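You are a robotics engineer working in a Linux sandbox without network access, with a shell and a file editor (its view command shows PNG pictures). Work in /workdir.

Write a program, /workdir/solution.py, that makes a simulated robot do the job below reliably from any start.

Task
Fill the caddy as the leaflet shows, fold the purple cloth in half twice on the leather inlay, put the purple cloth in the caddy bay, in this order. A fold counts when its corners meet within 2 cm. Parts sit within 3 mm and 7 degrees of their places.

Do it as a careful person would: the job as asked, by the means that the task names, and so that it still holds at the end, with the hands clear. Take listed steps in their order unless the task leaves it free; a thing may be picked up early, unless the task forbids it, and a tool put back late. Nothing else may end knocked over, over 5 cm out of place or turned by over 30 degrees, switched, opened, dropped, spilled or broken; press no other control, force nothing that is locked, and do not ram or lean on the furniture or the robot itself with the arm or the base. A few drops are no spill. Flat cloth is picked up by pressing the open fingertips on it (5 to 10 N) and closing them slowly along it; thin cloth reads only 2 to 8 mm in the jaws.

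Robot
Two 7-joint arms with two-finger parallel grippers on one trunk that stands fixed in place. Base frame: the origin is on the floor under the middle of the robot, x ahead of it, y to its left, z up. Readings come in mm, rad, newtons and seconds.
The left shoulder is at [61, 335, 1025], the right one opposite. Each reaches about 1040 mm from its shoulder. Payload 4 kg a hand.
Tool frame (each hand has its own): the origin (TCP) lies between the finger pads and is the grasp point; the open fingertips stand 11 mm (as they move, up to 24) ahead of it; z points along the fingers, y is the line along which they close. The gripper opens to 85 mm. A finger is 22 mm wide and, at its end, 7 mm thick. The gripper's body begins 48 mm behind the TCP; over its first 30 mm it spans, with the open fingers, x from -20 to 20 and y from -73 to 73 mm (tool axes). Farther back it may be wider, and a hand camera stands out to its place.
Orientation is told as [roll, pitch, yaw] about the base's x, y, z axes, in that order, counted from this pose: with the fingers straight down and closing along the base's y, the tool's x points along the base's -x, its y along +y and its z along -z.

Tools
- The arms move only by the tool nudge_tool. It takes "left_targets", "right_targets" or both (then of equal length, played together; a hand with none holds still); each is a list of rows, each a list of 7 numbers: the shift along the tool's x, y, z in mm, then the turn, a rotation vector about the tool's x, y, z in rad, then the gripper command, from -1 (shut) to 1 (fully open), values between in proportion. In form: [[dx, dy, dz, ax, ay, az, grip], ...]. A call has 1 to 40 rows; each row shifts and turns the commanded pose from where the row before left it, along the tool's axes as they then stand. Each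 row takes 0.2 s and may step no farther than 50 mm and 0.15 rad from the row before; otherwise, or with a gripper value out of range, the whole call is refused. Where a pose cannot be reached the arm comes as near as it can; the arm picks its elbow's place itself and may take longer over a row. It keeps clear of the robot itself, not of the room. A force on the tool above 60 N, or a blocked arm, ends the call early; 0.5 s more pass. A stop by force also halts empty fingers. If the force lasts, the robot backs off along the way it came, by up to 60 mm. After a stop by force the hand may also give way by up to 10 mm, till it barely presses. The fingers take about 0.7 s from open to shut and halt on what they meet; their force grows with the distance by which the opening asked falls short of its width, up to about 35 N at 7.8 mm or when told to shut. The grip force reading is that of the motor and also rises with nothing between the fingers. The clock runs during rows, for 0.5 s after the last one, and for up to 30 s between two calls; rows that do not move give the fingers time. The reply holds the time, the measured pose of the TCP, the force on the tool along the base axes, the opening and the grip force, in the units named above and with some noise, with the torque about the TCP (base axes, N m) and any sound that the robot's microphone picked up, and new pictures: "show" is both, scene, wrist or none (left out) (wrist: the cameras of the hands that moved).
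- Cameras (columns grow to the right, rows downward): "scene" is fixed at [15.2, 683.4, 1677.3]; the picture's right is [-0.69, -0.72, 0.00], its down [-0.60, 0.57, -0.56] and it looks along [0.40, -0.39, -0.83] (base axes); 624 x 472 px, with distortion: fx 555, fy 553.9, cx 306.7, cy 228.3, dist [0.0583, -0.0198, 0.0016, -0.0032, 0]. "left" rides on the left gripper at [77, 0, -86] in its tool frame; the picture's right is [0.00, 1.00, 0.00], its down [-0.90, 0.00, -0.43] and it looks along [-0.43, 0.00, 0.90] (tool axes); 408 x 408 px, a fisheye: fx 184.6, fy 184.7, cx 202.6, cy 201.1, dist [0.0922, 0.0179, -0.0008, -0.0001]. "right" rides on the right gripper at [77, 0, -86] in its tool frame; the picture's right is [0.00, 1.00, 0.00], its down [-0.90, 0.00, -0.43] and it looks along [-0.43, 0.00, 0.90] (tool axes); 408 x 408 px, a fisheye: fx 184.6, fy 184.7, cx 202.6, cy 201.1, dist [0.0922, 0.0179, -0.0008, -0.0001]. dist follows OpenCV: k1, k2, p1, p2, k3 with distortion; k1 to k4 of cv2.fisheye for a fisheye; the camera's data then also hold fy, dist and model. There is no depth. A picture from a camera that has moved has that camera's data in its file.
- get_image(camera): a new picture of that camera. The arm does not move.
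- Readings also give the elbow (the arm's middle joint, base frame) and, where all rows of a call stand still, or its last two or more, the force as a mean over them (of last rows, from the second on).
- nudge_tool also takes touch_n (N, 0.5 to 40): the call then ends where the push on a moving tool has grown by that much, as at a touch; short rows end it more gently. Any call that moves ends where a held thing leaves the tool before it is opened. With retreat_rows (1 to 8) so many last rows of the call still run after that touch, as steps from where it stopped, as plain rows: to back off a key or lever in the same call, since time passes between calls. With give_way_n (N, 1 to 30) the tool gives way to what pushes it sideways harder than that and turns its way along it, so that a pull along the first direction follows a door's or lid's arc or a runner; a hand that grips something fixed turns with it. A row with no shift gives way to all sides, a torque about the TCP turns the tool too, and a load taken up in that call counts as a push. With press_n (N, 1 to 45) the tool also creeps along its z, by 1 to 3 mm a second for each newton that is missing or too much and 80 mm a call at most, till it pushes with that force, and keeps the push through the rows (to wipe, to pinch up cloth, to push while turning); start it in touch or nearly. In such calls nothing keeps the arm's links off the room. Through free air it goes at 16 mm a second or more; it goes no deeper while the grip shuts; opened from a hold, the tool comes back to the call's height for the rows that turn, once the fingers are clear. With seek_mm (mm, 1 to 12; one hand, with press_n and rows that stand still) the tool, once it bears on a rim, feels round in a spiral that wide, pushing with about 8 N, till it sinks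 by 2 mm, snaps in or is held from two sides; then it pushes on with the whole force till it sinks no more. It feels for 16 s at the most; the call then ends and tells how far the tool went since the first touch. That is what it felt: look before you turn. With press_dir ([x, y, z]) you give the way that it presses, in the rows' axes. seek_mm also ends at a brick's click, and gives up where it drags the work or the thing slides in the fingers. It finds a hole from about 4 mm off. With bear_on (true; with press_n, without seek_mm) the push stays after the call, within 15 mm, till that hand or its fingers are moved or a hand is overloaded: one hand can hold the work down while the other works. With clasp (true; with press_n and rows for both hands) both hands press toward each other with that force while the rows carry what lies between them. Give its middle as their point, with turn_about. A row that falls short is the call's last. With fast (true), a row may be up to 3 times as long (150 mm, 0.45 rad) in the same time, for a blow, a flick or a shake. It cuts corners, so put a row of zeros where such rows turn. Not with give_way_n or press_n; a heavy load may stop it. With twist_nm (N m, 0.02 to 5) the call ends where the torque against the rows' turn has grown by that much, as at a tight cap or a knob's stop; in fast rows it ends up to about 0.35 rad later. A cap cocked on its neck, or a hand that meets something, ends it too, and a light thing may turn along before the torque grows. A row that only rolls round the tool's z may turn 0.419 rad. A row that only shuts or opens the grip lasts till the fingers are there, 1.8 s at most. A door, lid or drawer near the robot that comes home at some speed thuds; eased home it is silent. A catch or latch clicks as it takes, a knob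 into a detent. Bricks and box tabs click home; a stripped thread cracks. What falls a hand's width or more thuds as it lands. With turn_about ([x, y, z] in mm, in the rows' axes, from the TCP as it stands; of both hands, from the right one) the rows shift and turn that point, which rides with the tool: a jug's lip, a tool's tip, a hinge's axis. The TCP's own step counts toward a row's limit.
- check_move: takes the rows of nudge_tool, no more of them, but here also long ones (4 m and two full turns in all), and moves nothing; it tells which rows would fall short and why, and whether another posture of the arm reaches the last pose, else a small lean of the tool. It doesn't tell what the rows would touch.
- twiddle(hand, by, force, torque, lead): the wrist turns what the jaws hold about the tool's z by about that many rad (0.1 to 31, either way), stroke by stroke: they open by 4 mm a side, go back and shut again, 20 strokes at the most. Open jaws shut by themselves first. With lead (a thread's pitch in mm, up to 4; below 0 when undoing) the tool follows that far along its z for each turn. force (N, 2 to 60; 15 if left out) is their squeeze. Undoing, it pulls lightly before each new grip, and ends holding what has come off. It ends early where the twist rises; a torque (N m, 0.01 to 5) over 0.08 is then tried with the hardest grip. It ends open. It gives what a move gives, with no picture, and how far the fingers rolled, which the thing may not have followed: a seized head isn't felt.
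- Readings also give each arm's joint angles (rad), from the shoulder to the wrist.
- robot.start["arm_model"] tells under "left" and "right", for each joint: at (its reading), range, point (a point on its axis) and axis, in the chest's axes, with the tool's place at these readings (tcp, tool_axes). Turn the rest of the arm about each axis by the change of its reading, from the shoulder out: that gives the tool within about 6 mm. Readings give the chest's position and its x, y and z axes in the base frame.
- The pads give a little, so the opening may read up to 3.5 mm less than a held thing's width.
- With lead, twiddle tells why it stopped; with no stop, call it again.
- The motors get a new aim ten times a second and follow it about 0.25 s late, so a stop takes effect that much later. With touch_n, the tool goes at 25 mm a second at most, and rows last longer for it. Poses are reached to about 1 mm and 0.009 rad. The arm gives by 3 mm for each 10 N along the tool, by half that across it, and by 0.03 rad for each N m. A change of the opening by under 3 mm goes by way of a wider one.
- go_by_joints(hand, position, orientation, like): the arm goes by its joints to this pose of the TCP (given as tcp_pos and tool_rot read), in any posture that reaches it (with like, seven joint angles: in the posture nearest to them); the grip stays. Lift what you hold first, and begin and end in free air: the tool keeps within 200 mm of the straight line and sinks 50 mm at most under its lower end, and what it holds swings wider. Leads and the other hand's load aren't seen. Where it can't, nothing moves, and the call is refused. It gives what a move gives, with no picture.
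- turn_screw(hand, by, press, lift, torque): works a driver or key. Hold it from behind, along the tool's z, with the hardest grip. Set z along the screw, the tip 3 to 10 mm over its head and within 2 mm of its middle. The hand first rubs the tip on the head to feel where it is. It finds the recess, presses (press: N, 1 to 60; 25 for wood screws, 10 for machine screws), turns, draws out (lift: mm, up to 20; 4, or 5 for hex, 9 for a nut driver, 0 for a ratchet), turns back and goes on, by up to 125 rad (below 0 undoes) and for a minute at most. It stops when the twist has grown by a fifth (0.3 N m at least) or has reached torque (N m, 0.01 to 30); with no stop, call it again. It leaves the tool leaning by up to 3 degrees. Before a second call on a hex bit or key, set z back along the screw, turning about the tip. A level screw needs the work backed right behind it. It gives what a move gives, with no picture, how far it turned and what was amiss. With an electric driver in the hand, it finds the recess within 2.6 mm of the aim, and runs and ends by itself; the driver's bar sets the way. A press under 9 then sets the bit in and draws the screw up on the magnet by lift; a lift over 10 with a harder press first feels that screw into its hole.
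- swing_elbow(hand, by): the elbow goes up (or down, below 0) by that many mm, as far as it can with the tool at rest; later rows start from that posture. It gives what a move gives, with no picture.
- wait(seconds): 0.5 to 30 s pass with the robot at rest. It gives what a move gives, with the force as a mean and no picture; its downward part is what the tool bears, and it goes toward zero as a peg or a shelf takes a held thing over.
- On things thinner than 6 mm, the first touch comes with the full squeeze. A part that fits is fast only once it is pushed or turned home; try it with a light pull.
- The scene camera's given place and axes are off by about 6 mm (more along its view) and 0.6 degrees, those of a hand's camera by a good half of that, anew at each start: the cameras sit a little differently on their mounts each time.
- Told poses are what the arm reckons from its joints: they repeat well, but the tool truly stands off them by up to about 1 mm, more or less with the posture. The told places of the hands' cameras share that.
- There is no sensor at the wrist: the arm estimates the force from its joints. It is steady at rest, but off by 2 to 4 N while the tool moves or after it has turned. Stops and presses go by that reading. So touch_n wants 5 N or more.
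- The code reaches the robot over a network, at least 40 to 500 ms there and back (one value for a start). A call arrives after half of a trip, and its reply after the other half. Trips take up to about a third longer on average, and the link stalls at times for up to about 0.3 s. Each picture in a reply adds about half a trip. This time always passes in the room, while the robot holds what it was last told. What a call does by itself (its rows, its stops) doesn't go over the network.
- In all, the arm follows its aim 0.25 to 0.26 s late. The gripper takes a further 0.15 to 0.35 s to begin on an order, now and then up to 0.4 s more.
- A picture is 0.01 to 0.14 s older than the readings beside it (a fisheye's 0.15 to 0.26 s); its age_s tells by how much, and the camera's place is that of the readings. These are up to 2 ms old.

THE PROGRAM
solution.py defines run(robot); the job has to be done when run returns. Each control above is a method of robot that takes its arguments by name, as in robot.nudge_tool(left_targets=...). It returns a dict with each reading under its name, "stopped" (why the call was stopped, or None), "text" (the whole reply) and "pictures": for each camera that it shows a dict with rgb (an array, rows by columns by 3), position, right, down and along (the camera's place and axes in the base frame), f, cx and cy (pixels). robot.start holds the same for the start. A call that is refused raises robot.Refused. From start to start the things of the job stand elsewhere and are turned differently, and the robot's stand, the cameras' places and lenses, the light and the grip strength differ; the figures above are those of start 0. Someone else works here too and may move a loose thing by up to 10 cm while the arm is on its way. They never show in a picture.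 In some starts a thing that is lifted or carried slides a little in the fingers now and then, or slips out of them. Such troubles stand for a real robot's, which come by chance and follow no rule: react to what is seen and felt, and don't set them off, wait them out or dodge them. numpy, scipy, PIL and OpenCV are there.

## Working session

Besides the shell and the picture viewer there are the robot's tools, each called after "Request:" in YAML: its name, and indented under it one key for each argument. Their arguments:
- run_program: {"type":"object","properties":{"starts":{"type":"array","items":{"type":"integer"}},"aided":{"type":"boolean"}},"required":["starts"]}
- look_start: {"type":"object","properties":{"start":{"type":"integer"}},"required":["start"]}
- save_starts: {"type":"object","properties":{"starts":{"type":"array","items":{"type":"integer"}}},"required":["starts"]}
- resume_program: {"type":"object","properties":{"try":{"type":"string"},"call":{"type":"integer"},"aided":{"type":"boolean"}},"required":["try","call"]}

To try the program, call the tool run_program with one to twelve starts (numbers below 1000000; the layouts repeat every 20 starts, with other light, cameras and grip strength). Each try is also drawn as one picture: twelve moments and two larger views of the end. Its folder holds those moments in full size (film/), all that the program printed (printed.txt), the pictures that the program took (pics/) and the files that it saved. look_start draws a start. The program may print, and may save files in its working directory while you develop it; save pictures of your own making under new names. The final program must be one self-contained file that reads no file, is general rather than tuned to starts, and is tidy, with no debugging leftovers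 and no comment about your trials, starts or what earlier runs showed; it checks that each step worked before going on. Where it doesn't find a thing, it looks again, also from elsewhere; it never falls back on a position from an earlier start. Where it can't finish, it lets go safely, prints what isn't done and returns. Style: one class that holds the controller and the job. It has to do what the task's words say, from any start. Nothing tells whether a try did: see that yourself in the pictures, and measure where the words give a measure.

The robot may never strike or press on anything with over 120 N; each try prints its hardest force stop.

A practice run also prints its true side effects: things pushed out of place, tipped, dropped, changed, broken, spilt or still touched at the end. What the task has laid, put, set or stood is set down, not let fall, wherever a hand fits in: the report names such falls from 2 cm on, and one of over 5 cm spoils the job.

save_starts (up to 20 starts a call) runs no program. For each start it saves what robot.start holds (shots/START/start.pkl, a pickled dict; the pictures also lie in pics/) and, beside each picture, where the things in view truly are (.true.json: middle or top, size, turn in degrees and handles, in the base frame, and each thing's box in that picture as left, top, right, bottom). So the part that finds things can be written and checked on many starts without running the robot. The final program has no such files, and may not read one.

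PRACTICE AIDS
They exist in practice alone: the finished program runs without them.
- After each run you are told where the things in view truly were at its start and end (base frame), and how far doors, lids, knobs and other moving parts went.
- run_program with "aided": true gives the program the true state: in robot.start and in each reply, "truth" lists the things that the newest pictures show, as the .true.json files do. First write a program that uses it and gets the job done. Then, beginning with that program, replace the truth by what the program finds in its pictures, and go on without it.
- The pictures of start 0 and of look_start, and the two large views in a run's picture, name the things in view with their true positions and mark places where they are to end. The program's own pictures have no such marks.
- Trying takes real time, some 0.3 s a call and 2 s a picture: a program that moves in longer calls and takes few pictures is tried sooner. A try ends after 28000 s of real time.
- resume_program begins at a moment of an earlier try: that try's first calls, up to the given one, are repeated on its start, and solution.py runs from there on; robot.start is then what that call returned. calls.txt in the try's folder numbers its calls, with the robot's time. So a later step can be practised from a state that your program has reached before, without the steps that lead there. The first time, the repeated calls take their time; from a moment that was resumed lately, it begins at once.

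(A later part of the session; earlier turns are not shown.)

Request:
run_program:
  starts: [812,813,814,815,816,817,818,819,820,821,824,826]

```text
start 812: the program ran to its end; ended at 490 s after 238 calls; force stops 0; side effects: none; picture: runs/106_start812/film.png
truly, at the start (base frame, mm): silver dip jar middle [344.0, 18.0, 766.0], turned -78.0 degrees; polish bottle middle [434.0, -270.0, 780.0], turned -139.0 degrees; rinse bottle middle [335.0, -275.0, 777.0], turned 49.0 degrees; rouge stick middle [345.0, -133.0, 773.0], turned -102.0 degrees; swab tube middle [592.0, -123.0, 772.0], turned 78.0 degrees; wax stick middle [577.0, 52.0, 770.0], turned -25.0 degrees; dusting brush middle [447.0, -137.0, 780.0], turned 149.0 degrees; purple cloth middle [434.0, 97.0, 740.0], its own corners [[315.0, 236.0, 741.0], [295.0, -12.0, 741.0], [546.0, -36.0, 741.0], [566.0, 212.0, 742.0]], 100% lying open; leather inlay top [420.0, 130.0, 740.0], turned -90.0 degrees; caddy bay top [359.0, 420.0, 745.0], turned -90.0 degrees; caddy middle [415.0, 420.0, 754.0], turned -90.0 degrees; grey goods tray middle [415.0, -145.0, 745.0], turned -90.0 degrees; silver care set leaflet middle [738.0, 167.0, 873.0], turned -96.0 degrees
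truly, at the end (base frame, mm): silver dip jar middle [539.0, 481.0, 770.0], turned -72.0 degrees; polish bottle middle [541.0, 417.0, 785.0], turned -177.0 degrees; rinse bottle middle [542.0, 359.0, 782.0], turned 24.0 degrees; rouge stick middle [482.0, 486.0, 774.0], turned -84.0 degrees; swab tube middle [481.0, 438.0, 777.0], turned 43.0 degrees; wax stick middle [481.0, 393.0, 775.0], turned -18.0 degrees; dusting brush middle [481.0, 350.0, 781.0], turned -145.0 degrees; purple cloth middle [362.0, 414.0, 752.0], its own corners [[309.0, 476.0, 749.0], [306.0, 465.0, 746.0], [317.0, 473.0, 747.0], [306.0, 476.0, 746.0]], 24% lying open; leather inlay top [420.0, 130.0, 740.0], turned -90.0 degrees; caddy bay top [359.0, 420.0, 745.0], turned -90.0 degrees; caddy middle [415.0, 420.0, 754.0], turned -90.0 degrees
The caddy is filled and the folded cloth lies in its bay.

start 813: the program ran to its end; ended at 582 s after 289 calls; force stops 0; side effects: none; picture: runs/106_start813/film.png
truly, at the start (base frame, mm): silver dip jar middle [680.0, -125.0, 769.0], turned -64.0 degrees; polish bottle middle [631.0, 55.0, 781.0], turned 125.0 degrees; rinse bottle middle [483.0, -107.0, 781.0], turned -26.0 degrees; rouge stick middle [540.0, 14.0, 770.0], turned -177.0 degrees; swab tube middle [478.0, -269.0, 772.0], turned -116.0 degrees; wax stick middle [524.0, -43.0, 770.0], turned -87.0 degrees; dusting brush middle [588.0, -163.0, 780.0], turned 57.0 degrees; purple cloth middle [572.0, 128.0, 740.0], its own corners [[444.0, 259.0, 741.0], [439.0, 10.0, 741.0], [692.0, 3.0, 741.0], [696.0, 252.0, 742.0]], 100% lying open; leather inlay top [570.0, 130.0, 740.0], turned -90.0 degrees; caddy bay top [509.0, 420.0, 745.0], turned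 -90.0 degrees; grey goods tray middle [565.0, -145.0, 745.0], turned -90.0 degrees; caddy middle [565.0, 420.0, 754.0], turned -90.0 degrees
truly, at the end (base frame, mm): silver dip jar middle [690.0, 480.0, 770.0], turned 61.0 degrees; polish bottle middle [691.0, 418.0, 785.0], turned 68.0 degrees; rinse bottle middle [692.0, 358.0, 782.0], turned -17.0 degrees; rouge stick middle [631.0, 486.0, 774.0], turned 127.0 degrees; swab tube middle [631.0, 437.0, 777.0], turned -142.0 degrees; wax stick middle [631.0, 394.0, 775.0], turned -52.0 degrees; dusting brush middle [630.0, 352.0, 781.0], turned 26.0 degrees; purple cloth middle [498.0, 414.0, 754.0], its own corners [[454.0, 487.0, 746.0], [459.0, 473.0, 746.0], [478.0, 478.0, 746.0], [478.0, 494.0, 746.0]], 23% lying open; leather inlay top [570.0, 130.0, 740.0], turned -90.0 degrees; caddy bay top [509.0, 420.0, 745.0], turned -90.0 degrees; caddy middle [565.0, 420.0, 754.0], turned -90.0 degrees
The caddy is filled and the folded cloth lies in its bay.

start 814: the program ran to its end; ended at 533 s after 250 calls; force stops 0; side effects: none; picture: runs/106_start814/film.png
truly, at the start (base frame, mm): silver dip jar middle [587.0, -10.0, 769.0], turned 104.0 degrees; polish bottle middle [395.0, 129.0, 780.0], turned -13.0 degrees; rinse bottle middle [385.0, -155.0, 777.0], turned -41.0 degrees; rouge stick middle [385.0, -31.0, 773.0], turned -124.0 degrees; swab tube middle [678.0, 152.0, 773.0], turned 112.0 degrees; wax stick middle [397.0, 48.0, 770.0], turned 135.0 degrees; dusting brush middle [556.0, -199.0, 776.0], turned 35.0 degrees; purple cloth middle [583.0, 237.0, 740.0], its own corners [[432.0, 340.0, 741.0], [477.0, 95.0, 741.0], [725.0, 137.0, 741.0], [680.0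, 382.0, 742.0]], 100% lying open; leather inlay top [520.0, 230.0, 740.0], turned -90.0 degrees; caddy bay top [459.0, 520.0, 745.0], turned -90.0 degrees; caddy middle [515.0, 520.0, 754.0], turned -90.0 degrees; grey goods tray middle [487.0, -46.0, 745.0], turned -90.0 degrees; silver care set leaflet middle [876.0, 356.0, 873.0], turned -79.0 degrees
truly, at the end (base frame, mm): silver dip jar middle [640.0, 580.0, 770.0], turned 100.0 degrees; polish bottle middle [641.0, 517.0, 785.0], turned -84.0 degrees; rinse bottle middle [642.0, 458.0, 782.0], turned -47.0 degrees; rouge stick middle [582.0, 587.0, 774.0], turned -94.0 degrees; swab tube middle [582.0, 538.0, 777.0], turned 61.0 degrees; wax stick middle [582.0, 494.0, 775.0], turned 163.0 degrees; dusting brush middle [580.0, 451.0, 781.0], turned 141.0 degrees; purple cloth middle [474.0, 516.0, 754.0], its own corners [[423.0, 578.0, 749.0], [414.0, 562.0, 746.0], [423.0, 574.0, 746.0], [416.0, 574.0, 747.0]], 23% lying open; leather inlay top [520.0, 230.0, 740.0], turned -90.0 degrees; caddy bay top [459.0, 520.0, 745.0], turned -90.0 degrees; caddy middle [515.0, 520.0, 754.0], turned -90.0 degrees
The caddy is filled and the folded cloth lies in its bay.

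start 815: the program ran to its end; ended at 555 s after 255 calls; force stops 0; side effects: none; picture: runs/106_start815/film.png
truly, at the start (base frame, mm): silver dip jar middle [502.0, 5.0, 769.0], turned 61.0 degrees; polish bottle middle [650.0, 26.0, 784.0], turned 7.0 degrees; rinse bottle middle [617.0, 127.0, 777.0], turned -65.0 degrees; rouge stick middle [482.0, -117.0, 769.0], turned -63.0 degrees; swab tube middle [737.0, 158.0, 772.0], turned -126.0 degrees; wax stick middle [383.0, -112.0, 770.0], turned -124.0 degrees; dusting brush middle [826.0, -26.0, 776.0], turned -106.0 degrees; purple cloth middle [572.0, 278.0, 740.0], its own corners [[444.0, 409.0, 741.0], [439.0, 160.0, 741.0], [692.0, 153.0, 741.0], [696.0, 402.0, 742.0]], 100% lying open; leather inlay top [570.0, 280.0, 740.0], turned -90.0 degrees; caddy bay top [509.0, 570.0, 745.0], turned -90.0 degrees; caddy middle [565.0, 570.0, 754.0], turned -90.0 degrees; grey goods tray middle [565.0, 5.0, 745.0], turned -90.0 degrees
truly, at the end (base frame, mm): silver dip jar middle [689.0, 629.0, 770.0], turned 77.0 degrees; polish bottle middle [691.0, 567.0, 785.0], turned 85.0 degrees; rinse bottle middle [691.0, 507.0, 782.0], turned -59.0 degrees; rouge stick middle [631.0, 636.0, 774.0], turned -49.0 degrees; swab tube middle [631.0, 588.0, 777.0], turned -178.0 degrees; wax stick middle [631.0, 543.0, 775.0], turned -94.0 degrees; dusting brush middle [630.0, 501.0, 781.0], turned -20.0 degrees; purple cloth middle [486.0, 559.0, 755.0], its own corners [[432.0, 613.0, 749.0], [433.0, 607.0, 746.0], [438.0, 614.0, 747.0], [427.0, 613.0, 746.0]], 21% lying open; leather inlay top [570.0, 280.0, 740.0], turned -90.0 degrees; caddy bay top [509.0, 570.0, 745.0],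 turned -90.0 degrees; caddy middle [565.0, 570.0, 754.0], turned -90.0 degrees
The caddy is filled and the folded cloth lies in its bay.

start 816: the program ran to its end; ended at 542 s after 254 calls; force stops 0; side effects: none; picture: runs/106_start816/film.png
truly, at the start (base frame, mm): silver dip jar middle [483.0, 123.0, 766.0], turned -135.0 degrees; polish bottle middle [252.0, -200.0, 780.0], turned 82.0 degrees; rinse bottle middle [217.0, -3.0, 777.0], turned -152.0 degrees; rouge stick middle [424.0, -99.0, 773.0], turned -164.0 degrees; swab tube middle [366.0, -126.0, 776.0], turned -33.0 degrees; wax stick middle [339.0, -217.0, 770.0], turned -46.0 degrees; dusting brush middle [591.0, -97.0, 776.0], turned -91.0 degrees; purple cloth middle [465.0, 148.0, 740.0], its own corners [[348.0, 289.0, 741.0], [324.0, 41.0, 741.0], [575.0, 14.0, 741.0], [599.0, 262.0, 742.0]], 100% lying open; leather inlay top [420.0, 180.0, 740.0], turned -90.0 degrees; caddy bay top [359.0, 470.0, 745.0], turned -90.0 degrees; caddy middle [415.0, 470.0, 754.0], turned -90.0 degrees; silver care set leaflet middle [759.0, 250.0, 873.0], turned -87.0 degrees; grey goods tray middle [415.0, -95.0, 745.0], turned -90.0 degrees
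truly, at the end (base frame, mm): silver dip jar middle [539.0, 530.0, 770.0], turned -131.0 degrees; polish bottle middle [541.0, 467.0, 785.0], turned 48.0 degrees; rinse bottle middle [541.0, 408.0, 782.0], turned -153.0 degrees; rouge stick middle [480.0, 537.0, 774.0], turned -178.0 degrees; swab tube middle [481.0, 488.0, 777.0], turned -62.0 degrees; wax stick middle [481.0, 443.0, 775.0], turned 2.0 degrees; dusting brush middle [480.0, 400.0, 781.0], turned -119.0 degrees; purple cloth middle [339.0, 461.0, 753.0], its own corners [[282.0, 518.0, 749.0], [279.0, 505.0, 746.0], [287.0, 514.0, 747.0], [285.0, 519.0, 747.0]], 23% lying open; leather inlay top [420.0, 180.0, 740.0], turned -90.0 degrees; caddy bay top [359.0, 470.0, 745.0], turned -90.0 degrees; caddy middle [415.0, 470.0, 754.0], turned -90.0 degrees
The caddy is filled and the folded cloth lies in its bay.

start 817: the program ran to its end; ended at 623 s after 248 calls; force stops 0; side effects: none; picture: runs/106_start817/film.png
truly, at the start (base frame, mm): silver dip jar middle [531.0, -310.0, 765.0], turned -129.0 degrees; polish bottle middle [401.0, -23.0, 780.0], turned -32.0 degrees; rinse bottle middle [547.0, -178.0, 781.0], turned -175.0 degrees; rouge stick middle [419.0, -255.0, 769.0], turned 90.0 degrees; swab tube middle [602.0, 51.0, 773.0], turned -86.0 degrees; wax stick middle [486.0, -134.0, 774.0], turned 136.0 degrees; dusting brush middle [370.0, -214.0, 776.0], turned -137.0 degrees; purple cloth middle [622.0, 128.0, 740.0], its own corners [[473.0, 234.0, 741.0], [513.0, -12.0, 741.0], [762.0, 26.0, 741.0], [722.0, 271.0, 742.0]], 100% lying open; leather inlay top [570.0, 130.0, 740.0], turned -90.0 degrees; caddy bay top [508.0, 420.0, 745.0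], turned -90.0 degrees; grey goods tray middle [565.0, -145.0, 745.0], turned -90.0 degrees; caddy middle [565.0, 420.0, 754.0], turned -90.0 degrees
truly, at the end (base frame, mm): silver dip jar middle [688.0, 480.0, 770.0], turned -122.0 degrees; polish bottle middle [691.0, 418.0, 785.0], turned -83.0 degrees; rinse bottle middle [692.0, 359.0, 782.0], turned 159.0 degrees; rouge stick middle [630.0, 486.0, 774.0], turned 133.0 degrees; swab tube middle [630.0, 439.0, 777.0], turned -123.0 degrees; wax stick middle [631.0, 393.0, 775.0], turned 158.0 degrees; dusting brush middle [630.0, 351.0, 781.0], turned -151.0 degrees; purple cloth middle [515.0, 409.0, 758.0], its own corners [[472.0, 475.0, 749.0], [462.0, 457.0, 746.0], [475.0, 469.0, 747.0], [466.0, 471.0, 746.0]], 19% lying open; leather inlay top [570.0, 130.0, 740.0], turned -90.0 degrees; caddy bay top [508.0, 420.0, 745.0], turned -90.0 degrees; caddy middle [565.0, 420.0, 754.0], turned -90.0 degrees
The caddy is filled and the folded cloth lies in its bay.

start 818: the program ran to its end; ended at 563 s after 260 calls; force stops 0; side effects: none; picture: runs/106_start818/film.png
truly, at the start (base frame, mm): silver dip jar middle [577.0, -83.0, 769.0], turned -129.0 degrees; polish bottle middle [362.0, 93.0, 780.0], turned -129.0 degrees; rinse bottle middle [401.0, -248.0, 777.0], turned -95.0 degrees; rouge stick middle [362.0, 11.0, 769.0], turned 98.0 degrees; swab tube middle [316.0, -90.0, 772.0], turned -141.0 degrees; wax stick middle [657.0, -76.0, 774.0], turned -151.0 degrees; dusting brush middle [529.0, -172.0, 776.0], turned 33.0 degrees; purple cloth middle [566.0, 131.0, 740.0], its own corners [[402.0, 212.0, 741.0], [480.0, -24.0, 741.0], [721.0, 52.0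, 741.0], [643.0, 289.0, 742.0]], 100% lying open; leather inlay top [520.0, 180.0, 740.0], turned -90.0 degrees; caddy bay top [459.0, 470.0, 745.0], turned -90.0 degrees; grey goods tray middle [515.0, -95.0, 745.0], turned -90.0 degrees; caddy middle [515.0, 470.0, 754.0], turned -90.0 degrees
truly, at the end (base frame, mm): silver dip jar middle [640.0, 530.0, 770.0], turned -131.0 degrees; polish bottle middle [642.0, 467.0, 785.0], turned 179.0 degrees; rinse bottle middle [642.0, 408.0, 782.0], turned -102.0 degrees; rouge stick middle [581.0, 537.0, 774.0], turned 107.0 degrees; swab tube middle [581.0, 488.0, 777.0], turned -170.0 degrees; wax stick middle [581.0, 443.0, 775.0], turned -149.0 degrees; dusting brush middle [580.0, 402.0, 781.0], turned 119.0 degrees; purple cloth middle [458.0, 465.0, 751.0], its own corners [[392.0, 518.0, 748.0], [395.0, 515.0, 746.0], [408.0, 523.0, 747.0], [396.0, 521.0, 746.0]], 26% lying open; leather inlay top [520.0, 180.0, 740.0], turned -90.0 degrees; caddy bay top [459.0, 470.0, 745.0], turned -90.0 degrees; caddy middle [515.0, 470.0, 754.0], turned -90.0 degrees
The caddy is filled and the folded cloth lies in its bay.

start 819: the program ran to its end; ended at 754 s after 307 calls; force stops 0; side effects: none; picture: runs/106_start819/film.png
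truly, at the start (base frame, mm): silver dip jar middle [360.0, -97.0, 769.0], turned -25.0 degrees; polish bottle middle [574.0, -7.0, 780.0], turned -80.0 degrees; rinse bottle middle [409.0, 58.0, 778.0], turned 100.0 degrees; rouge stick middle [506.0, 36.0, 770.0], turned 169.0 degrees; swab tube middle [417.0, -243.0, 772.0], turned -116.0 degrees; wax stick middle [484.0, -121.0, 774.0], turned 159.0 degrees; dusting brush middle [380.0, -19.0, 776.0], turned 82.0 degrees; purple cloth middle [427.0, 141.0, 740.0], its own corners [[263.0, 223.0, 741.0], [341.0, -14.0, 741.0], [581.0, 62.0, 741.0], [504.0, 298.0, 742.0]], 100% lying open; leather inlay top [420.0, 180.0, 740.0], turned -90.0 degrees; caddy bay top [359.0, 470.0, 745.0], turned -90.0 degrees; caddy middle [415.0, 470.0, 754.0], turned -90.0 degrees; grey goods tray middle [415.0, -95.0, 745.0], turned -90.0 degrees; silver care set leaflet middle [732.0, 180.0, 873.0], turned -85.0 degrees
truly, at the end (base frame, mm): silver dip jar middle [539.0, 530.0, 770.0], turned -20.0 degrees; polish bottle middle [542.0, 467.0, 785.0], turned -131.0 degrees; rinse bottle middle [541.0, 408.0, 782.0], turned 102.0 degrees; rouge stick middle [481.0, 536.0, 774.0], turned 171.0 degrees; swab tube middle [480.0, 489.0, 777.0], turned -142.0 degrees; wax stick middle [481.0, 443.0, 775.0], turned -170.0 degrees; dusting brush middle [480.0, 401.0, 781.0], turned 154.0 degrees; purple cloth middle [357.0, 463.0, 751.0], its own corners [[292.0, 525.0, 747.0], [298.0, 508.0, 746.0], [310.0, 523.0, 746.0], [297.0, 523.0, 746.0]], 26% lying open; leather inlay top [420.0, 180.0, 740.0], turned -90.0 degrees; caddy bay top [359.0, 470.0, 745.0], turned -90.0 degrees; caddy middle [415.0, 470.0, 754.0], turned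 -90.0 degrees
Looking again: the left hand did not get there: stopped in row 10 (left hand): the held thing left the tool; the commanded pose is now the measured one.
Looking again: the polish bottle is not in the fingers.
The caddy is filled and the folded cloth lies in its bay.

start 820: the program ran to its end; ended at 550 s after 249 calls; force stops 0; side effects: none; picture: runs/106_start820/film.png
truly, at the start (base frame, mm): silver dip jar middle [590.0, 197.0, 766.0], turned -43.0 degrees; polish bottle middle [341.0, 130.0, 780.0], turned 1.0 degrees; rinse bottle middle [510.0, 53.0, 781.0], turned 138.0 degrees; rouge stick middle [397.0, 204.0, 770.0], turned 56.0 degrees; swab tube middle [470.0, -26.0, 776.0], turned 62.0 degrees; wax stick middle [513.0, 116.0, 771.0], turned 102.0 degrees; dusting brush middle [567.0, 41.0, 780.0], turned 160.0 degrees; purple cloth middle [504.0, 230.0, 740.0], its own corners [[379.0, 363.0, 741.0], [370.0, 113.0, 741.0], [622.0, 102.0, 741.0], [630.0, 351.0, 742.0]], 100% lying open; leather inlay top [520.0, 280.0, 740.0], turned -90.0 degrees; caddy bay top [458.0, 570.0, 745.0], turned -90.0 degrees; grey goods tray middle [515.0, 5.0, 745.0], turned -90.0 degrees; caddy middle [515.0, 570.0, 754.0], turned -90.0 degrees
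truly, at the end (base frame, mm): silver dip jar middle [639.0, 630.0, 770.0], turned -49.0 degrees; polish bottle middle [641.0, 567.0, 785.0], turned -54.0 degrees; rinse bottle middle [642.0, 508.0, 782.0], turned 143.0 degrees; rouge stick middle [580.0, 637.0, 774.0], turned 44.0 degrees; swab tube middle [580.0, 589.0, 777.0], turned 39.0 degrees; wax stick middle [581.0, 543.0, 775.0], turned 130.0 degrees; dusting brush middle [580.0, 500.0, 781.0], turned -137.0 degrees; purple cloth middle [458.0, 566.0, 749.0], its own corners [[389.0, 623.0, 748.0], [400.0, 618.0, 746.0], [406.0, 623.0, 746.0], [400.0, 626.0, 747.0]], 27% lying open; leather inlay top [520.0, 280.0, 740.0], turned -90.0 degrees; caddy bay top [458.0, 570.0, 745.0], turned -90.0 degrees; caddy middle [515.0, 570.0, 754.0], turned -90.0 degrees
The caddy is filled and the folded cloth lies in its bay.

start 821: the program ran to its end; ended at 613 s after 247 calls; force stops 0; side effects: none; picture: runs/106_start821/film.png
truly, at the start (base frame, mm): silver dip jar middle [315.0, 94.0, 765.0], turned -146.0 degrees; polish bottle middle [469.0, 127.0, 781.0], turned 57.0 degrees; rinse bottle middle [457.0, -129.0, 777.0], turned 115.0 degrees; rouge stick middle [281.0, -82.0, 773.0], turned -134.0 degrees; swab tube middle [557.0, -22.0, 776.0], turned 141.0 degrees; wax stick middle [341.0, -49.0, 774.0], turned -45.0 degrees; dusting brush middle [376.0, -237.0, 776.0], turned 149.0 degrees; purple cloth middle [421.0, 229.0, 740.0], its own corners [[294.0, 359.0, 741.0], [289.0, 110.0, 740.0], [542.0, 103.0, 741.0], [546.0, 352.0, 742.0]], 100% lying open; leather inlay top [420.0, 230.0, 740.0], turned -90.0 degrees; caddy bay top [358.0, 520.0, 745.0], turned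 -90.0 degrees; grey goods tray middle [415.0, -44.0, 745.0], turned -90.0 degrees; caddy middle [415.0, 520.0, 754.0], turned -90.0 degrees; silver care set leaflet middle [764.0, 306.0, 873.0], turned -85.0 degrees
truly, at the end (base frame, mm): silver dip jar middle [539.0, 581.0, 770.0], turned -151.0 degrees; polish bottle middle [541.0, 516.0, 785.0], turned -1.0 degrees; rinse bottle middle [540.0, 459.0, 782.0], turned 119.0 degrees; rouge stick middle [482.0, 586.0, 774.0], turned -134.0 degrees; swab tube middle [481.0, 538.0, 777.0], turned 112.0 degrees; wax stick middle [481.0, 494.0, 775.0], turned -16.0 degrees; dusting brush middle [481.0, 450.0, 781.0], turned 121.0 degrees; purple cloth middle [344.0, 511.0, 753.0], its own corners [[287.0, 571.0, 749.0], [289.0, 566.0, 746.0], [298.0, 572.0, 747.0], [292.0, 574.0, 747.0]], 22% lying open; leather inlay top [420.0, 230.0, 740.0], turned -90.0 degrees; caddy bay top [358.0, 520.0, 745.0], turned -90.0 degrees; caddy middle [415.0, 520.0, 754.0], turned -90.0 degrees
The caddy is filled and the folded cloth lies in its bay.

start 824: the program ran to its end; ended at 1067 s after 417 calls; force stops 0; side effects: none; picture: runs/106_start824/film.png
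truly, at the start (base frame, mm): silver dip jar middle [395.0, 97.0, 765.0], turned 8.0 degrees; polish bottle middle [562.0, -178.0, 780.0], turned -68.0 degrees; rinse bottle middle [558.0, 100.0, 778.0], turned 171.0 degrees; rouge stick middle [392.0, 12.0, 773.0], turned -128.0 degrees; swab tube middle [639.0, 164.0, 773.0], turned -56.0 degrees; wax stick middle [427.0, -41.0, 774.0], turned -136.0 degrees; dusting brush middle [484.0, 7.0, 780.0], turned -77.0 degrees; purple cloth middle [546.0, 206.0, 740.0], its own corners [[385.0, 292.0, 741.0], [456.0, 53.0, 741.0], [698.0, 123.0, 741.0], [627.0, 361.0, 742.0]], 100% lying open; leather inlay top [520.0, 230.0, 740.0], turned -90.0 degrees; caddy bay top [458.0, 520.0, 745.0], turned -90.0 degrees; grey goods tray middle [492.0, -39.0, 745.0], turned -90.0 degrees; caddy middle [515.0, 520.0, 754.0], turned -90.0 degrees
truly, at the end (base frame, mm): silver dip jar middle [639.0, 580.0, 770.0], turned 6.0 degrees; polish bottle middle [641.0, 518.0, 785.0], turned -126.0 degrees; rinse bottle middle [641.0, 458.0, 782.0], turned 178.0 degrees; rouge stick middle [581.0, 585.0, 774.0], turned -119.0 degrees; swab tube middle [581.0, 538.0, 777.0], turned -108.0 degrees; wax stick middle [581.0, 493.0, 775.0], turned -149.0 degrees; dusting brush middle [580.0, 451.0, 781.0], turned 4.0 degrees; purple cloth middle [442.0, 512.0, 761.0], its own corners [[367.0, 551.0, 746.0], [413.0, 492.0, 745.0], [403.0, 546.0, 746.0], [372.0, 565.0, 746.0]], 21% lying open; leather inlay top [520.0, 230.0, 740.0], turned -90.0 degrees; caddy bay top [458.0, 520.0, 745.0], turned -90.0 degrees; caddy middle [515.0, 520.0, 754.0], turned -90.0 degrees
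The caddy is filled and the folded cloth lies in its bay.

start 826: the program ran to its end; ended at 666 s after 282 calls; force stops 0; side effects: none; picture: runs/106_start826/film.png
truly, at the start (base frame, mm): silver dip jar middle [429.0, 116.0, 765.0], turned -97.0 degrees; polish bottle middle [512.0, -31.0, 784.0], turned -177.0 degrees; rinse bottle middle [608.0, -1.0, 781.0], turned 150.0 degrees; rouge stick middle [414.0, 27.0, 773.0], turned -170.0 degrees; swab tube middle [375.0, -144.0, 772.0], turned -132.0 degrees; wax stick middle [362.0, -48.0, 774.0], turned 126.0 degrees; dusting brush middle [469.0, 27.0, 780.0], turned 104.0 degrees; purple cloth middle [472.0, 252.0, 740.0], its own corners [[353.0, 390.0, 741.0], [333.0, 142.0, 741.0], [584.0, 118.0, 741.0], [604.0, 367.0, 742.0]], 100% lying open; leather inlay top [470.0, 280.0, 740.0], turned -90.0 degrees; caddy bay top [408.0, 570.0, 745.0], turned -90.0 degrees; grey goods tray middle [465.0, 5.0, 745.0], turned -90.0 degrees; caddy middle [465.0, 570.0, 754.0], turned -90.0 degrees
truly, at the end (base frame, mm): silver dip jar middle [589.0, 630.0, 770.0], turned -97.0 degrees; polish bottle middle [591.0, 567.0, 785.0], turned 144.0 degrees; rinse bottle middle [591.0, 509.0, 782.0], turned 157.0 degrees; rouge stick middle [531.0, 637.0, 774.0], turned -173.0 degrees; swab tube middle [531.0, 588.0, 777.0], turned -153.0 degrees; wax stick middle [532.0, 544.0, 775.0], turned 157.0 degrees; dusting brush middle [530.0, 501.0, 781.0], turned 176.0 degrees; purple cloth middle [400.0, 561.0, 756.0], its own corners [[366.0, 619.0, 749.0], [336.0, 614.0, 746.0], [343.0, 619.0, 746.0], [364.0, 621.0, 747.0]], 22% lying open; leather inlay top [470.0, 280.0, 740.0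], turned -90.0 degrees; caddy bay top [408.0, 570.0, 745.0], turned -90.0 degrees; caddy middle [465.0, 570.0, 754.0], turned -90.0 degrees
The caddy is filled and the folded cloth lies in its bay.
```

```bash
cd /workdir; ls; ls src; wc -l solution.py; ls runs | tail -5; ls runs/106 | head -30
```

```text
dev
final_097.py
final_105.py
final_106.py
mk.sh
pics
runs
shots
solution.py
src
src_040
src_086
src_093
src_096
src_102
src_106
start0
v
a_head.py
b_geom.py
c_view.py
c_wparts.py
c_xcloth.py
d_ctl.py
e_parts.py
f_cloth.py
1374 solution.py
106_start819
106_start820
106_start821
106_start824
106_start826ls: cannot access 'runs/106': No such file or directory
```

```bash
cd /workdir; for s in 813 824 826 817; do echo == $s; d=$(ls -d runs/106/*$s* | head -1); cat $d/printed.txt | head -40; done
```

```text
== 813
== 824
== 826
== 817ls: cannot access 'runs/106/*813*': No such file or directory
cat: /printed.txt: No such file or directory
ls: cannot access 'runs/106/*824*': No such file or directory
cat: /printed.txt: No such file or directory
ls: cannot access 'runs/106/*826*': No such file or directory
cat: /printed.txt: No such file or directory
ls: cannot access 'runs/106/*817*': No such file or directory
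cat: /printed.txt: No such file or directory
```

```bash
cd /workdir; for s in 813 824 826 817 819; do echo == $s; d=runs/106_start$s; cat $d/printed.txt | head -40; done; cat src/f_cloth.py
```

```text
== 813
The caddy is filled and the folded cloth lies in its bay.
== 824
The caddy is filled and the folded cloth lies in its bay.
== 826
The caddy is filled and the folded cloth lies in its bay.
== 817
The caddy is filled and the folded cloth lies in its bay.
== 819
Looking again: the left hand did not get there: stopped in row 10 (left hand): the held thing left the tool; the commanded pose is now the measured one.
Looking again: the polish bottle is not in the fingers.
The caddy is filled and the folded cloth lies in its bay.

    # ------------------------------------------------------------ folding the cloth

    def look_at_cloth(self, near=None, z=TABLE_Z + 3):
        """Measures the cloth from straight above; without a guess of its place, from high over the inlay first."""
        for _ in range(4):
            middle, height = (self.inlay[:3], 1000) if near is None else (near[:3], 900)
            self.cloth = find_cloth(self.look(camera_over(middle, height, [0, 0, 0])), middle, z)
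            near = self.cloth and self.cloth.corners.mean(0)
            if self.cloth and height == 900 and norm((near - middle)[:2]) < 25:
                return self.cloth
        raise Trouble('the cloth is not in sight')

    def grip_poses(self, hand, grip, spots, opening=0.0):
        """A hand's poses while the middle of the pinched line is at the spots [x, y, z, way, roll]."""
        spots = np.atleast_2d(spots)
        points = spots[:, :3] + grip.across * toward(spots[:, 3] + 90)
        outward = grip.camera * np.sign(grip.across)
        headings = spots[:, 3] + 90 * outward
        headings += self.facing(hand, points[0], headings[0]) - headings[0]
        tilts, rolls = np.full(len(spots), -grip.lean * grip.camera), spots[:, 4] * outward
        return tips_at(points, np.c_[headings, tilts, rolls], opening)

    def grip_paths(self, grips, spots):
        return {hand: self.grip_poses(hand, grip, spots) for hand, grip in grips.items()}

    def lay_spots(self, fold, half, change=(0, 0, 0)):
        """The spots of a fold's path, as near to its start as they can be with all of the cloth on the inlay."""
        path = np.array(fold.path, float)
        start = np.insert(np.add(fold.start, change), 2, TABLE_Z + 1).astype(float)
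        covered = placed(start, list(product(path[-1, 0] * np.array([0.2, 1.1]), (-half - 20, half + 20), [0])))
        covered = (covered - self.inlay[:3]) @ yawed(self.inlay[3])
        over = np.clip(covered, 5 - INLAY_SIDE / 2, INLAY_SIDE / 2 - 5) - covered
        start[:2] += (yawed(self.inlay[3]) @ (over.max(0) + over.min(0)))[:2]
        return np.c_[placed(start, path[:, [0, 0, 1]] * [1, 0, 1]), np.full(len(path), start[3]), path[:, 2]]

    def lift_spots(self, pick, lay):
        """The spots from the pinch straight up and over to the start of the path."""
        return np.vstack([pick + [0, 0, 12, 0, 0], np.linspace(np.r_[pick[:2], lay[0, 2], pick[3:]], lay[0], 4)])

    def pinched_line(self, fold, points):
        """The spot halfway between the hands' points, and how far from it they are."""
        line = (points['left'] - points['right'])[:2]
        way = fold.start[2] + wrap(azimuth(line) - 90 - fold.start[2])
        return np.r_[(points['left'] + points['right'])[:2] / 2, TABLE_Z + 4, way, 0], norm(line) / 2

    def plan_grips(self, fold, half, spots):
        """Each hand's grip for the spots, leaning outward no more than its reach asks."""
        grips = {}
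        for hand, side in zip(HANDS, (1, -1)):
            for lean in range(LEAST_LEAN, 36, 5):
                grips[hand] = Grip(side * half, fold.cameras, lean)
                if norm(wrist_of(self.grip_poses(hand, grips[hand], spots)) - self.shoulder[hand]).max() < 690:
                    break
        return grips

    def plan_pinch(self, fold):
        """The spot where the cloth is pinched, and each hand's grip."""
        pick, half = self.pinched_line(fold, pinch_points(self.cloth, fold))
        return pick, self.plan_grips(fold, half, self.lift_spots(pick, self.lay_spots(fold, half)))

    def plan_lay(self, fold, pick, grips):
        """A path for the fold that both arms can follow from where they are."""
        obstacles = self.obstacles(None)
        changes = np.array(list(product((0, -30, 30, 60), (0, -30, 30, -60), (0, -8, 8, -16))))
        for change in changes[norm(changes * [1, 1, 3]).argsort(kind='stable')]:
            lay = self.lay_spots(fold, abs(grips['left'].across), change)
            paths = self.grip_paths(grips, np.vstack([pick, self.lift_spots(pick, lay)[1:], lay[1:]]))
            if min(hand_clearance(path, 24, obstacles).min() for path in paths.values()) > 5 and self.in_reach(paths):
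                return lay
        raise Trouble('the arms cannot lay the cloth down together')

    def rub(self, openings, force):
        """Presses the fingertips on the cloth and slides them slowly to these openings."""
        for _ in range(3):
            counts = {hand: max(1, int(abs(self.opening[hand] - last) / 3.7)) for hand, last in openings.items()}
            rows = np.arange(-5, max(counts.values()) + 1)
            paths = {hand: [np.r_[self.aim[hand], np.interp(row, (0, counts[hand]), (self.opening[hand], last))]
                            for row in rows] for hand, last in openings.items()}
            if self.move(paths, rest=3, press_n=force):
                return
            self.opening.update({hand: self.width(hand) for hand in openings})

    def tip_ridge(self, *rolls):
        """Where a flat top of the gathered ridge holds the left jaws apart, tips it over by shutting them aslant."""
        point, upright = np.r_[self.fingertips()['left'][:2], TABLE_Z + 4], self.aim['left'][3:]
        for roll in rolls:
            if self.width('left') > 6:
                self.move({'left': [np.r_[tips_at(point, upright, 16), 16]]}, step=5, rest=3)
                self.move({'left': [tips_at(point, upright + [0, 0, roll], 16)]}, step=8, rest=1)
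                self.set_jaws(['left'], 0, rest=5)
                self.move({'left': [tips_at(point, upright)]}, step=8)

    def leave(self, goals, step=20):
        """Takes open hands off the cloth, also where a call ends early because the cloth has left the fingers."""
        return any(self.move({hand: [goal] for hand, goal in goals.items()}, step=step) for _ in range(3))

    def lift_hands(self, hands, by):
        self.leave({hand: raised(self.aim[hand], by) for hand in hands})

    def withdraw(self):
        """Takes both hands up and apart, and the right one out of the way."""
        apart = 60 * unit((self.aim['left'] - self.aim['right'])[:3] * [1, 1, 0])
        self.move({hand: [np.r_[self.aim[hand][:2] + side * apart[:2], CLEAR_Z + 30, self.aim[hand][3:5], 0]]
                   for hand, side in zip(HANDS, (1, -1))})
        pose = self.aim['right']
        self.go('right', np.r_[min(pose[0], 400), self.inlay[1] - 330, pose[2] + 40, pose[3:]])
        self.ease_arm('right', HOME['right'])

    def hover(self, fold, pick, grips):
        """Brings the hands to a little above their pinches; the right one comes in low, under the left arm."""
        near = self.grip_paths(grips, pick + [0, 0, 45, 0, 0])
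        left, right = (np.r_[near[hand][0], fold.opening] for hand in HANDS)
        apart = np.r_[25 * toward(pick[3] + 90), 0, 0, 0, 0]
        self.travel('left', np.r_[(left + apart)[:2], CLEAR_Z, left[3:]])
        self.travel('right', np.r_[min(right[0], 400), self.inlay[1] - 330, CLEAR_Z, right[3:]])
        self.lift_elbow('right')
        self.go('right', np.r_[(right[:2] + self.aim['right'][:2]) / 2, right[2:]], right - apart)
        if not self.move(near):
            raise Trouble('the hands do not get to the cloth')

    def firm_up(self, hands):
        """Gives shut jaws the time to bed into the cloth."""
        self.set_jaws(hands, 0, rest=5)

    def has_cloth(self, hands, least=0.7, most=np.inf):
        return all(least <= self.width(hand) < most for hand in hands)

    def fingertips(self):
        return {hand: self.pose(hand)[:3] + tip_length(0) * tool_axes(self.pose(hand))[:, 2] for hand in HANDS}

    def cloth_ends(self, pick, bands):
        """For each hand, how far its camera sees the cloth reach behind the pinched line and ahead of it."""
        self.move({hand: [self.aim[hand]] for hand in HANDS}, show='wrist')
        views = View(self.reply, self.mount, self.cast), View(self.reply, np.zeros(7), self.cast, 'right')
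        return np.array([seen_ends(view, pick, band) for view, band in zip(views, bands)])

    def pinch(self, fold, pick, grips, strict):
        """Pinches the cloth with both hands; tells whether it sits well in both, and else lets go of it."""
        goals = {hand: self.grip_poses(hand, grip, pick, fold.opening)[0] for hand, grip in grips.items()}
        self.move({hand: [goal] for hand, goal in goals.items()}, step=15, rest=1)
        self.settle(goals)
        bands = np.array([1, -1]) * (grips['left'].across - 12)
        if strict and fold.flaps:
            error = self.cloth_ends(pick, bands) - [outline_ends(self.cloth, pick, band) for band in bands]
        self.rub(dict.fromkeys(HANDS, 0), 9)
        self.firm_up(HANDS)
        if not fold.flaps:
            self.tip_ridge(35, 35)
        sound = self.has_cloth(HANDS, most=fold.thickest if strict else 14)
        if sound and strict and fold.flaps:
            sound = self.are_even(self.cloth_ends(pick, bands) - error, fold)
        if not sound:
            self.rub(dict.fromkeys(HANDS, min(fold.opening + 10, FULL_OPENING)), 4)
            self.lift_hands(HANDS, 50)
            if fold.flaps:
                self.draw_flat(fold, pick, bands[0])
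        return sound

    def are_even(self, flaps, fold):
        return abs(flaps - fold.flaps).max() < FLAP_LEEWAY

    def draw_flat(self, fold, pick, half):
        """Drags the cloth a little by one half, toward where there is room, which draws the ridges out of it."""
        way = toward(pick[3]) * (1 if pick[0] < self.inlay[0] - 15 else -1)
        spots = pick + np.array([[*(ahead * way + up * UP), 0, 0] for ahead, up in ((70, 35), (70, 0), (120, 0))])
        paths = self.grip_paths(self.plan_grips(fold, half, spots), spots)
        self.move({hand: [np.r_[path[0], 0]] for hand, path in paths.items()}, step=25, rest=2)
        self.move({hand: [path[1]] for hand, path in paths.items()}, step=15)
        self.move({hand: path[[1, 1, 1, 1, 1, 2]] for hand, path in paths.items()}, step=6, press_n=6)
        self.lift_hands(HANDS, 50)

    def lay(self, fold, grips, lay):
        """Lifts the pinched cloth, lays it down double and lets go."""
        pick, half = self.pinched_line(fold, self.fingertips())
        grips = {hand: grip._replace(across=np.sign(grip.across) * (half - 0.5)) for hand, grip in grips.items()}
        for start in [pick] + [lay[-1]] * (fold.passes - 1):
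            for spots, rest in ((self.lift_spots(start, lay), 2), (lay[1:], 0)):
                if not self.move(self.grip_paths(grips, spots), step=15, rest=rest) or not self.has_cloth(HANDS, 0.3):
                    raise Trouble('the cloth was not laid down')
        self.set_jaws(HANDS, 24)
        for ahead, up, roll in fold.way_out:
            spot = lay[-1] + [*(ahead * toward(lay[-1, 3]) + up * UP), 0, roll]
            self.leave({hand: poses[0] for hand, poses in self.grip_paths(grips, spot).items()}, step=12)

    def check_size(self, size, way):
        if abs(cloth_size(self.cloth, cloth_axis(self.cloth, way)) - size).max() > 30:
            raise Trouble('the cloth does not lie folded in half')

    def fold_cloth(self, usual):
        for attempt, (shift, narrower) in enumerate(ATTEMPTS):
            fold = usual._replace(shift=usual.shift + shift, opening=usual.opening - narrower * bool(usual.flaps))
            pick, grips = self.plan_pinch(fold)
            self.hover(fold, pick, grips)
            lay = self.plan_lay(fold, pick, grips)
            strict = attempt < len(ATTEMPTS) - 2
            if not has_moved(self.cloth, self.look()) and self.pinch(fold, pick, grips, strict):
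                break
            self.withdraw()
            self.look_at_cloth(pick)
        else:
            raise Trouble('the fingers do not get hold of the cloth')
        self.lay(fold, grips, lay)
        self.withdraw()
        self.look_at_cloth(0.75 * lay[-1] + 0.25 * lay[0])
        self.check_size(fold.size, lay[-1, 3])

    # ------------------------------------------------------------ the cloth into the bay

    def lies_in_bay(self):
        border = (self.cloth.border - self.caddy[:3]) @ yawed(self.caddy[3])
        return (abs(border[:, :2] - BAY_MIDDLE) < BAY_SIZE / 2).all()

    def pinch_middle(self, ahead, aside):
        """Pinches the folded cloth near its middle; tells whether the jaws have shut on all of its layers."""
        way = cloth_axis(self.cloth, FOLDS[-1].start[2])
        point = placed(np.r_[self.cloth.corners.mean(0)[:2], TABLE_Z + 8, way], [ahead, aside, 0])
        goal = tips_at(point, [way + CARRY_TURN, 0, 0], 80)
        self.travel('left', np.r_[raised(goal, 60), 80])
        if has_moved(self.cloth, self.look()):
            return False
        self.go('left', goal, step=15, rest=1)
        self.settle({'left': goal})
        self.rub({'left': 0}, 9)
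        self.tip_ridge(35, -35)
        self.firm_up(['left'])
        if self.has_cloth(['left'], most=7):
            return True
        self.spread_out()
        return False

    def spread_out(self):
        """Lets go of the cloth so that the opening fingers smooth the pinch out of it."""
        self.rub({'left': 80}, 5)
        self.lift_hands(['left'], 100)

    def carry_cloth(self, ahead, aside):
        way = self.aim['left'][3] - CARRY_TURN
        way += wrap(self.caddy[3] - way, 90)
        bay = np.r_[placed(self.caddy, [*BAY_MIDDLE, -HOLE_DEPTH]), way]
        path = tips_at(placed(bay, np.add(LANDING, [ahead, aside, 0])), [way + CARRY_TURN, 0, 0])
        self.lift_hands(['left'], 130)
        self.go('left', path[0], step=20, rest=2)
        self.go('left', *path[1:], step=11)
        self.spread_out()

    def stow_cloth(self):
        self.find_holes(self.look(camera_over(placed(self.caddy, [20, 0, 0]), CLEAR_Z + 30, [0, 15, 0])))
        for ahead, aside in CARRY_GRIPS:
            if self.pinch_middle(ahead, aside):
                self.carry_cloth(ahead, aside)
            self.look_at_cloth(self.aim['left'], TABLE_Z + 6)
            if self.lies_in_bay():
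                return self.check_size(FOLDS[-1].size, 0)
        raise Trouble('the cloth is not in the bay')

    # ------------------------------------------------------------ the whole job

    def let_go(self):
        """Sets down what the hands still hold and takes them up."""
        holding = [hand for hand in HANDS if self.opening[hand] == 0]
        if holding:
            self.move({hand: [raised(self.aim[hand], TABLE_Z + 25 - self.aim[hand][2])] for hand in holding},
                      step=10, touch_n=6)
            self.set_jaws(holding, min(FULL_OPENING, 25 + max(map(self.width, holding))))
        self.move({hand: [raised(self.aim[hand], max(0, CLEAR_Z + 30 - self.aim[hand][2]))] for hand in HANDS}, step=25)

    def work(self):
        steps = [('find the inlay and the caddy', self.survey), ('fill the caddy', self.fill_caddy),
                 ('find the cloth', self.look_at_cloth), ('fold the cloth once', lambda: self.fold_cloth(FOLDS[0])),
                 ('fold it again', lambda: self.fold_cloth(FOLDS[1])), ('put it in the bay', self.stow_cloth)]
        try:
            while steps:
                steps[0][1]()
                del steps[0]
            print('The caddy is filled and the folded cloth lies in its bay.')
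        except (Trouble, self.robot.Refused) as trouble:
            print(f"Stopped: {trouble}. Not done: {'; '.join(name for name, _ in steps)}.")
        self.let_go()


def run(robot):
    CaddyJob(robot).work()
```

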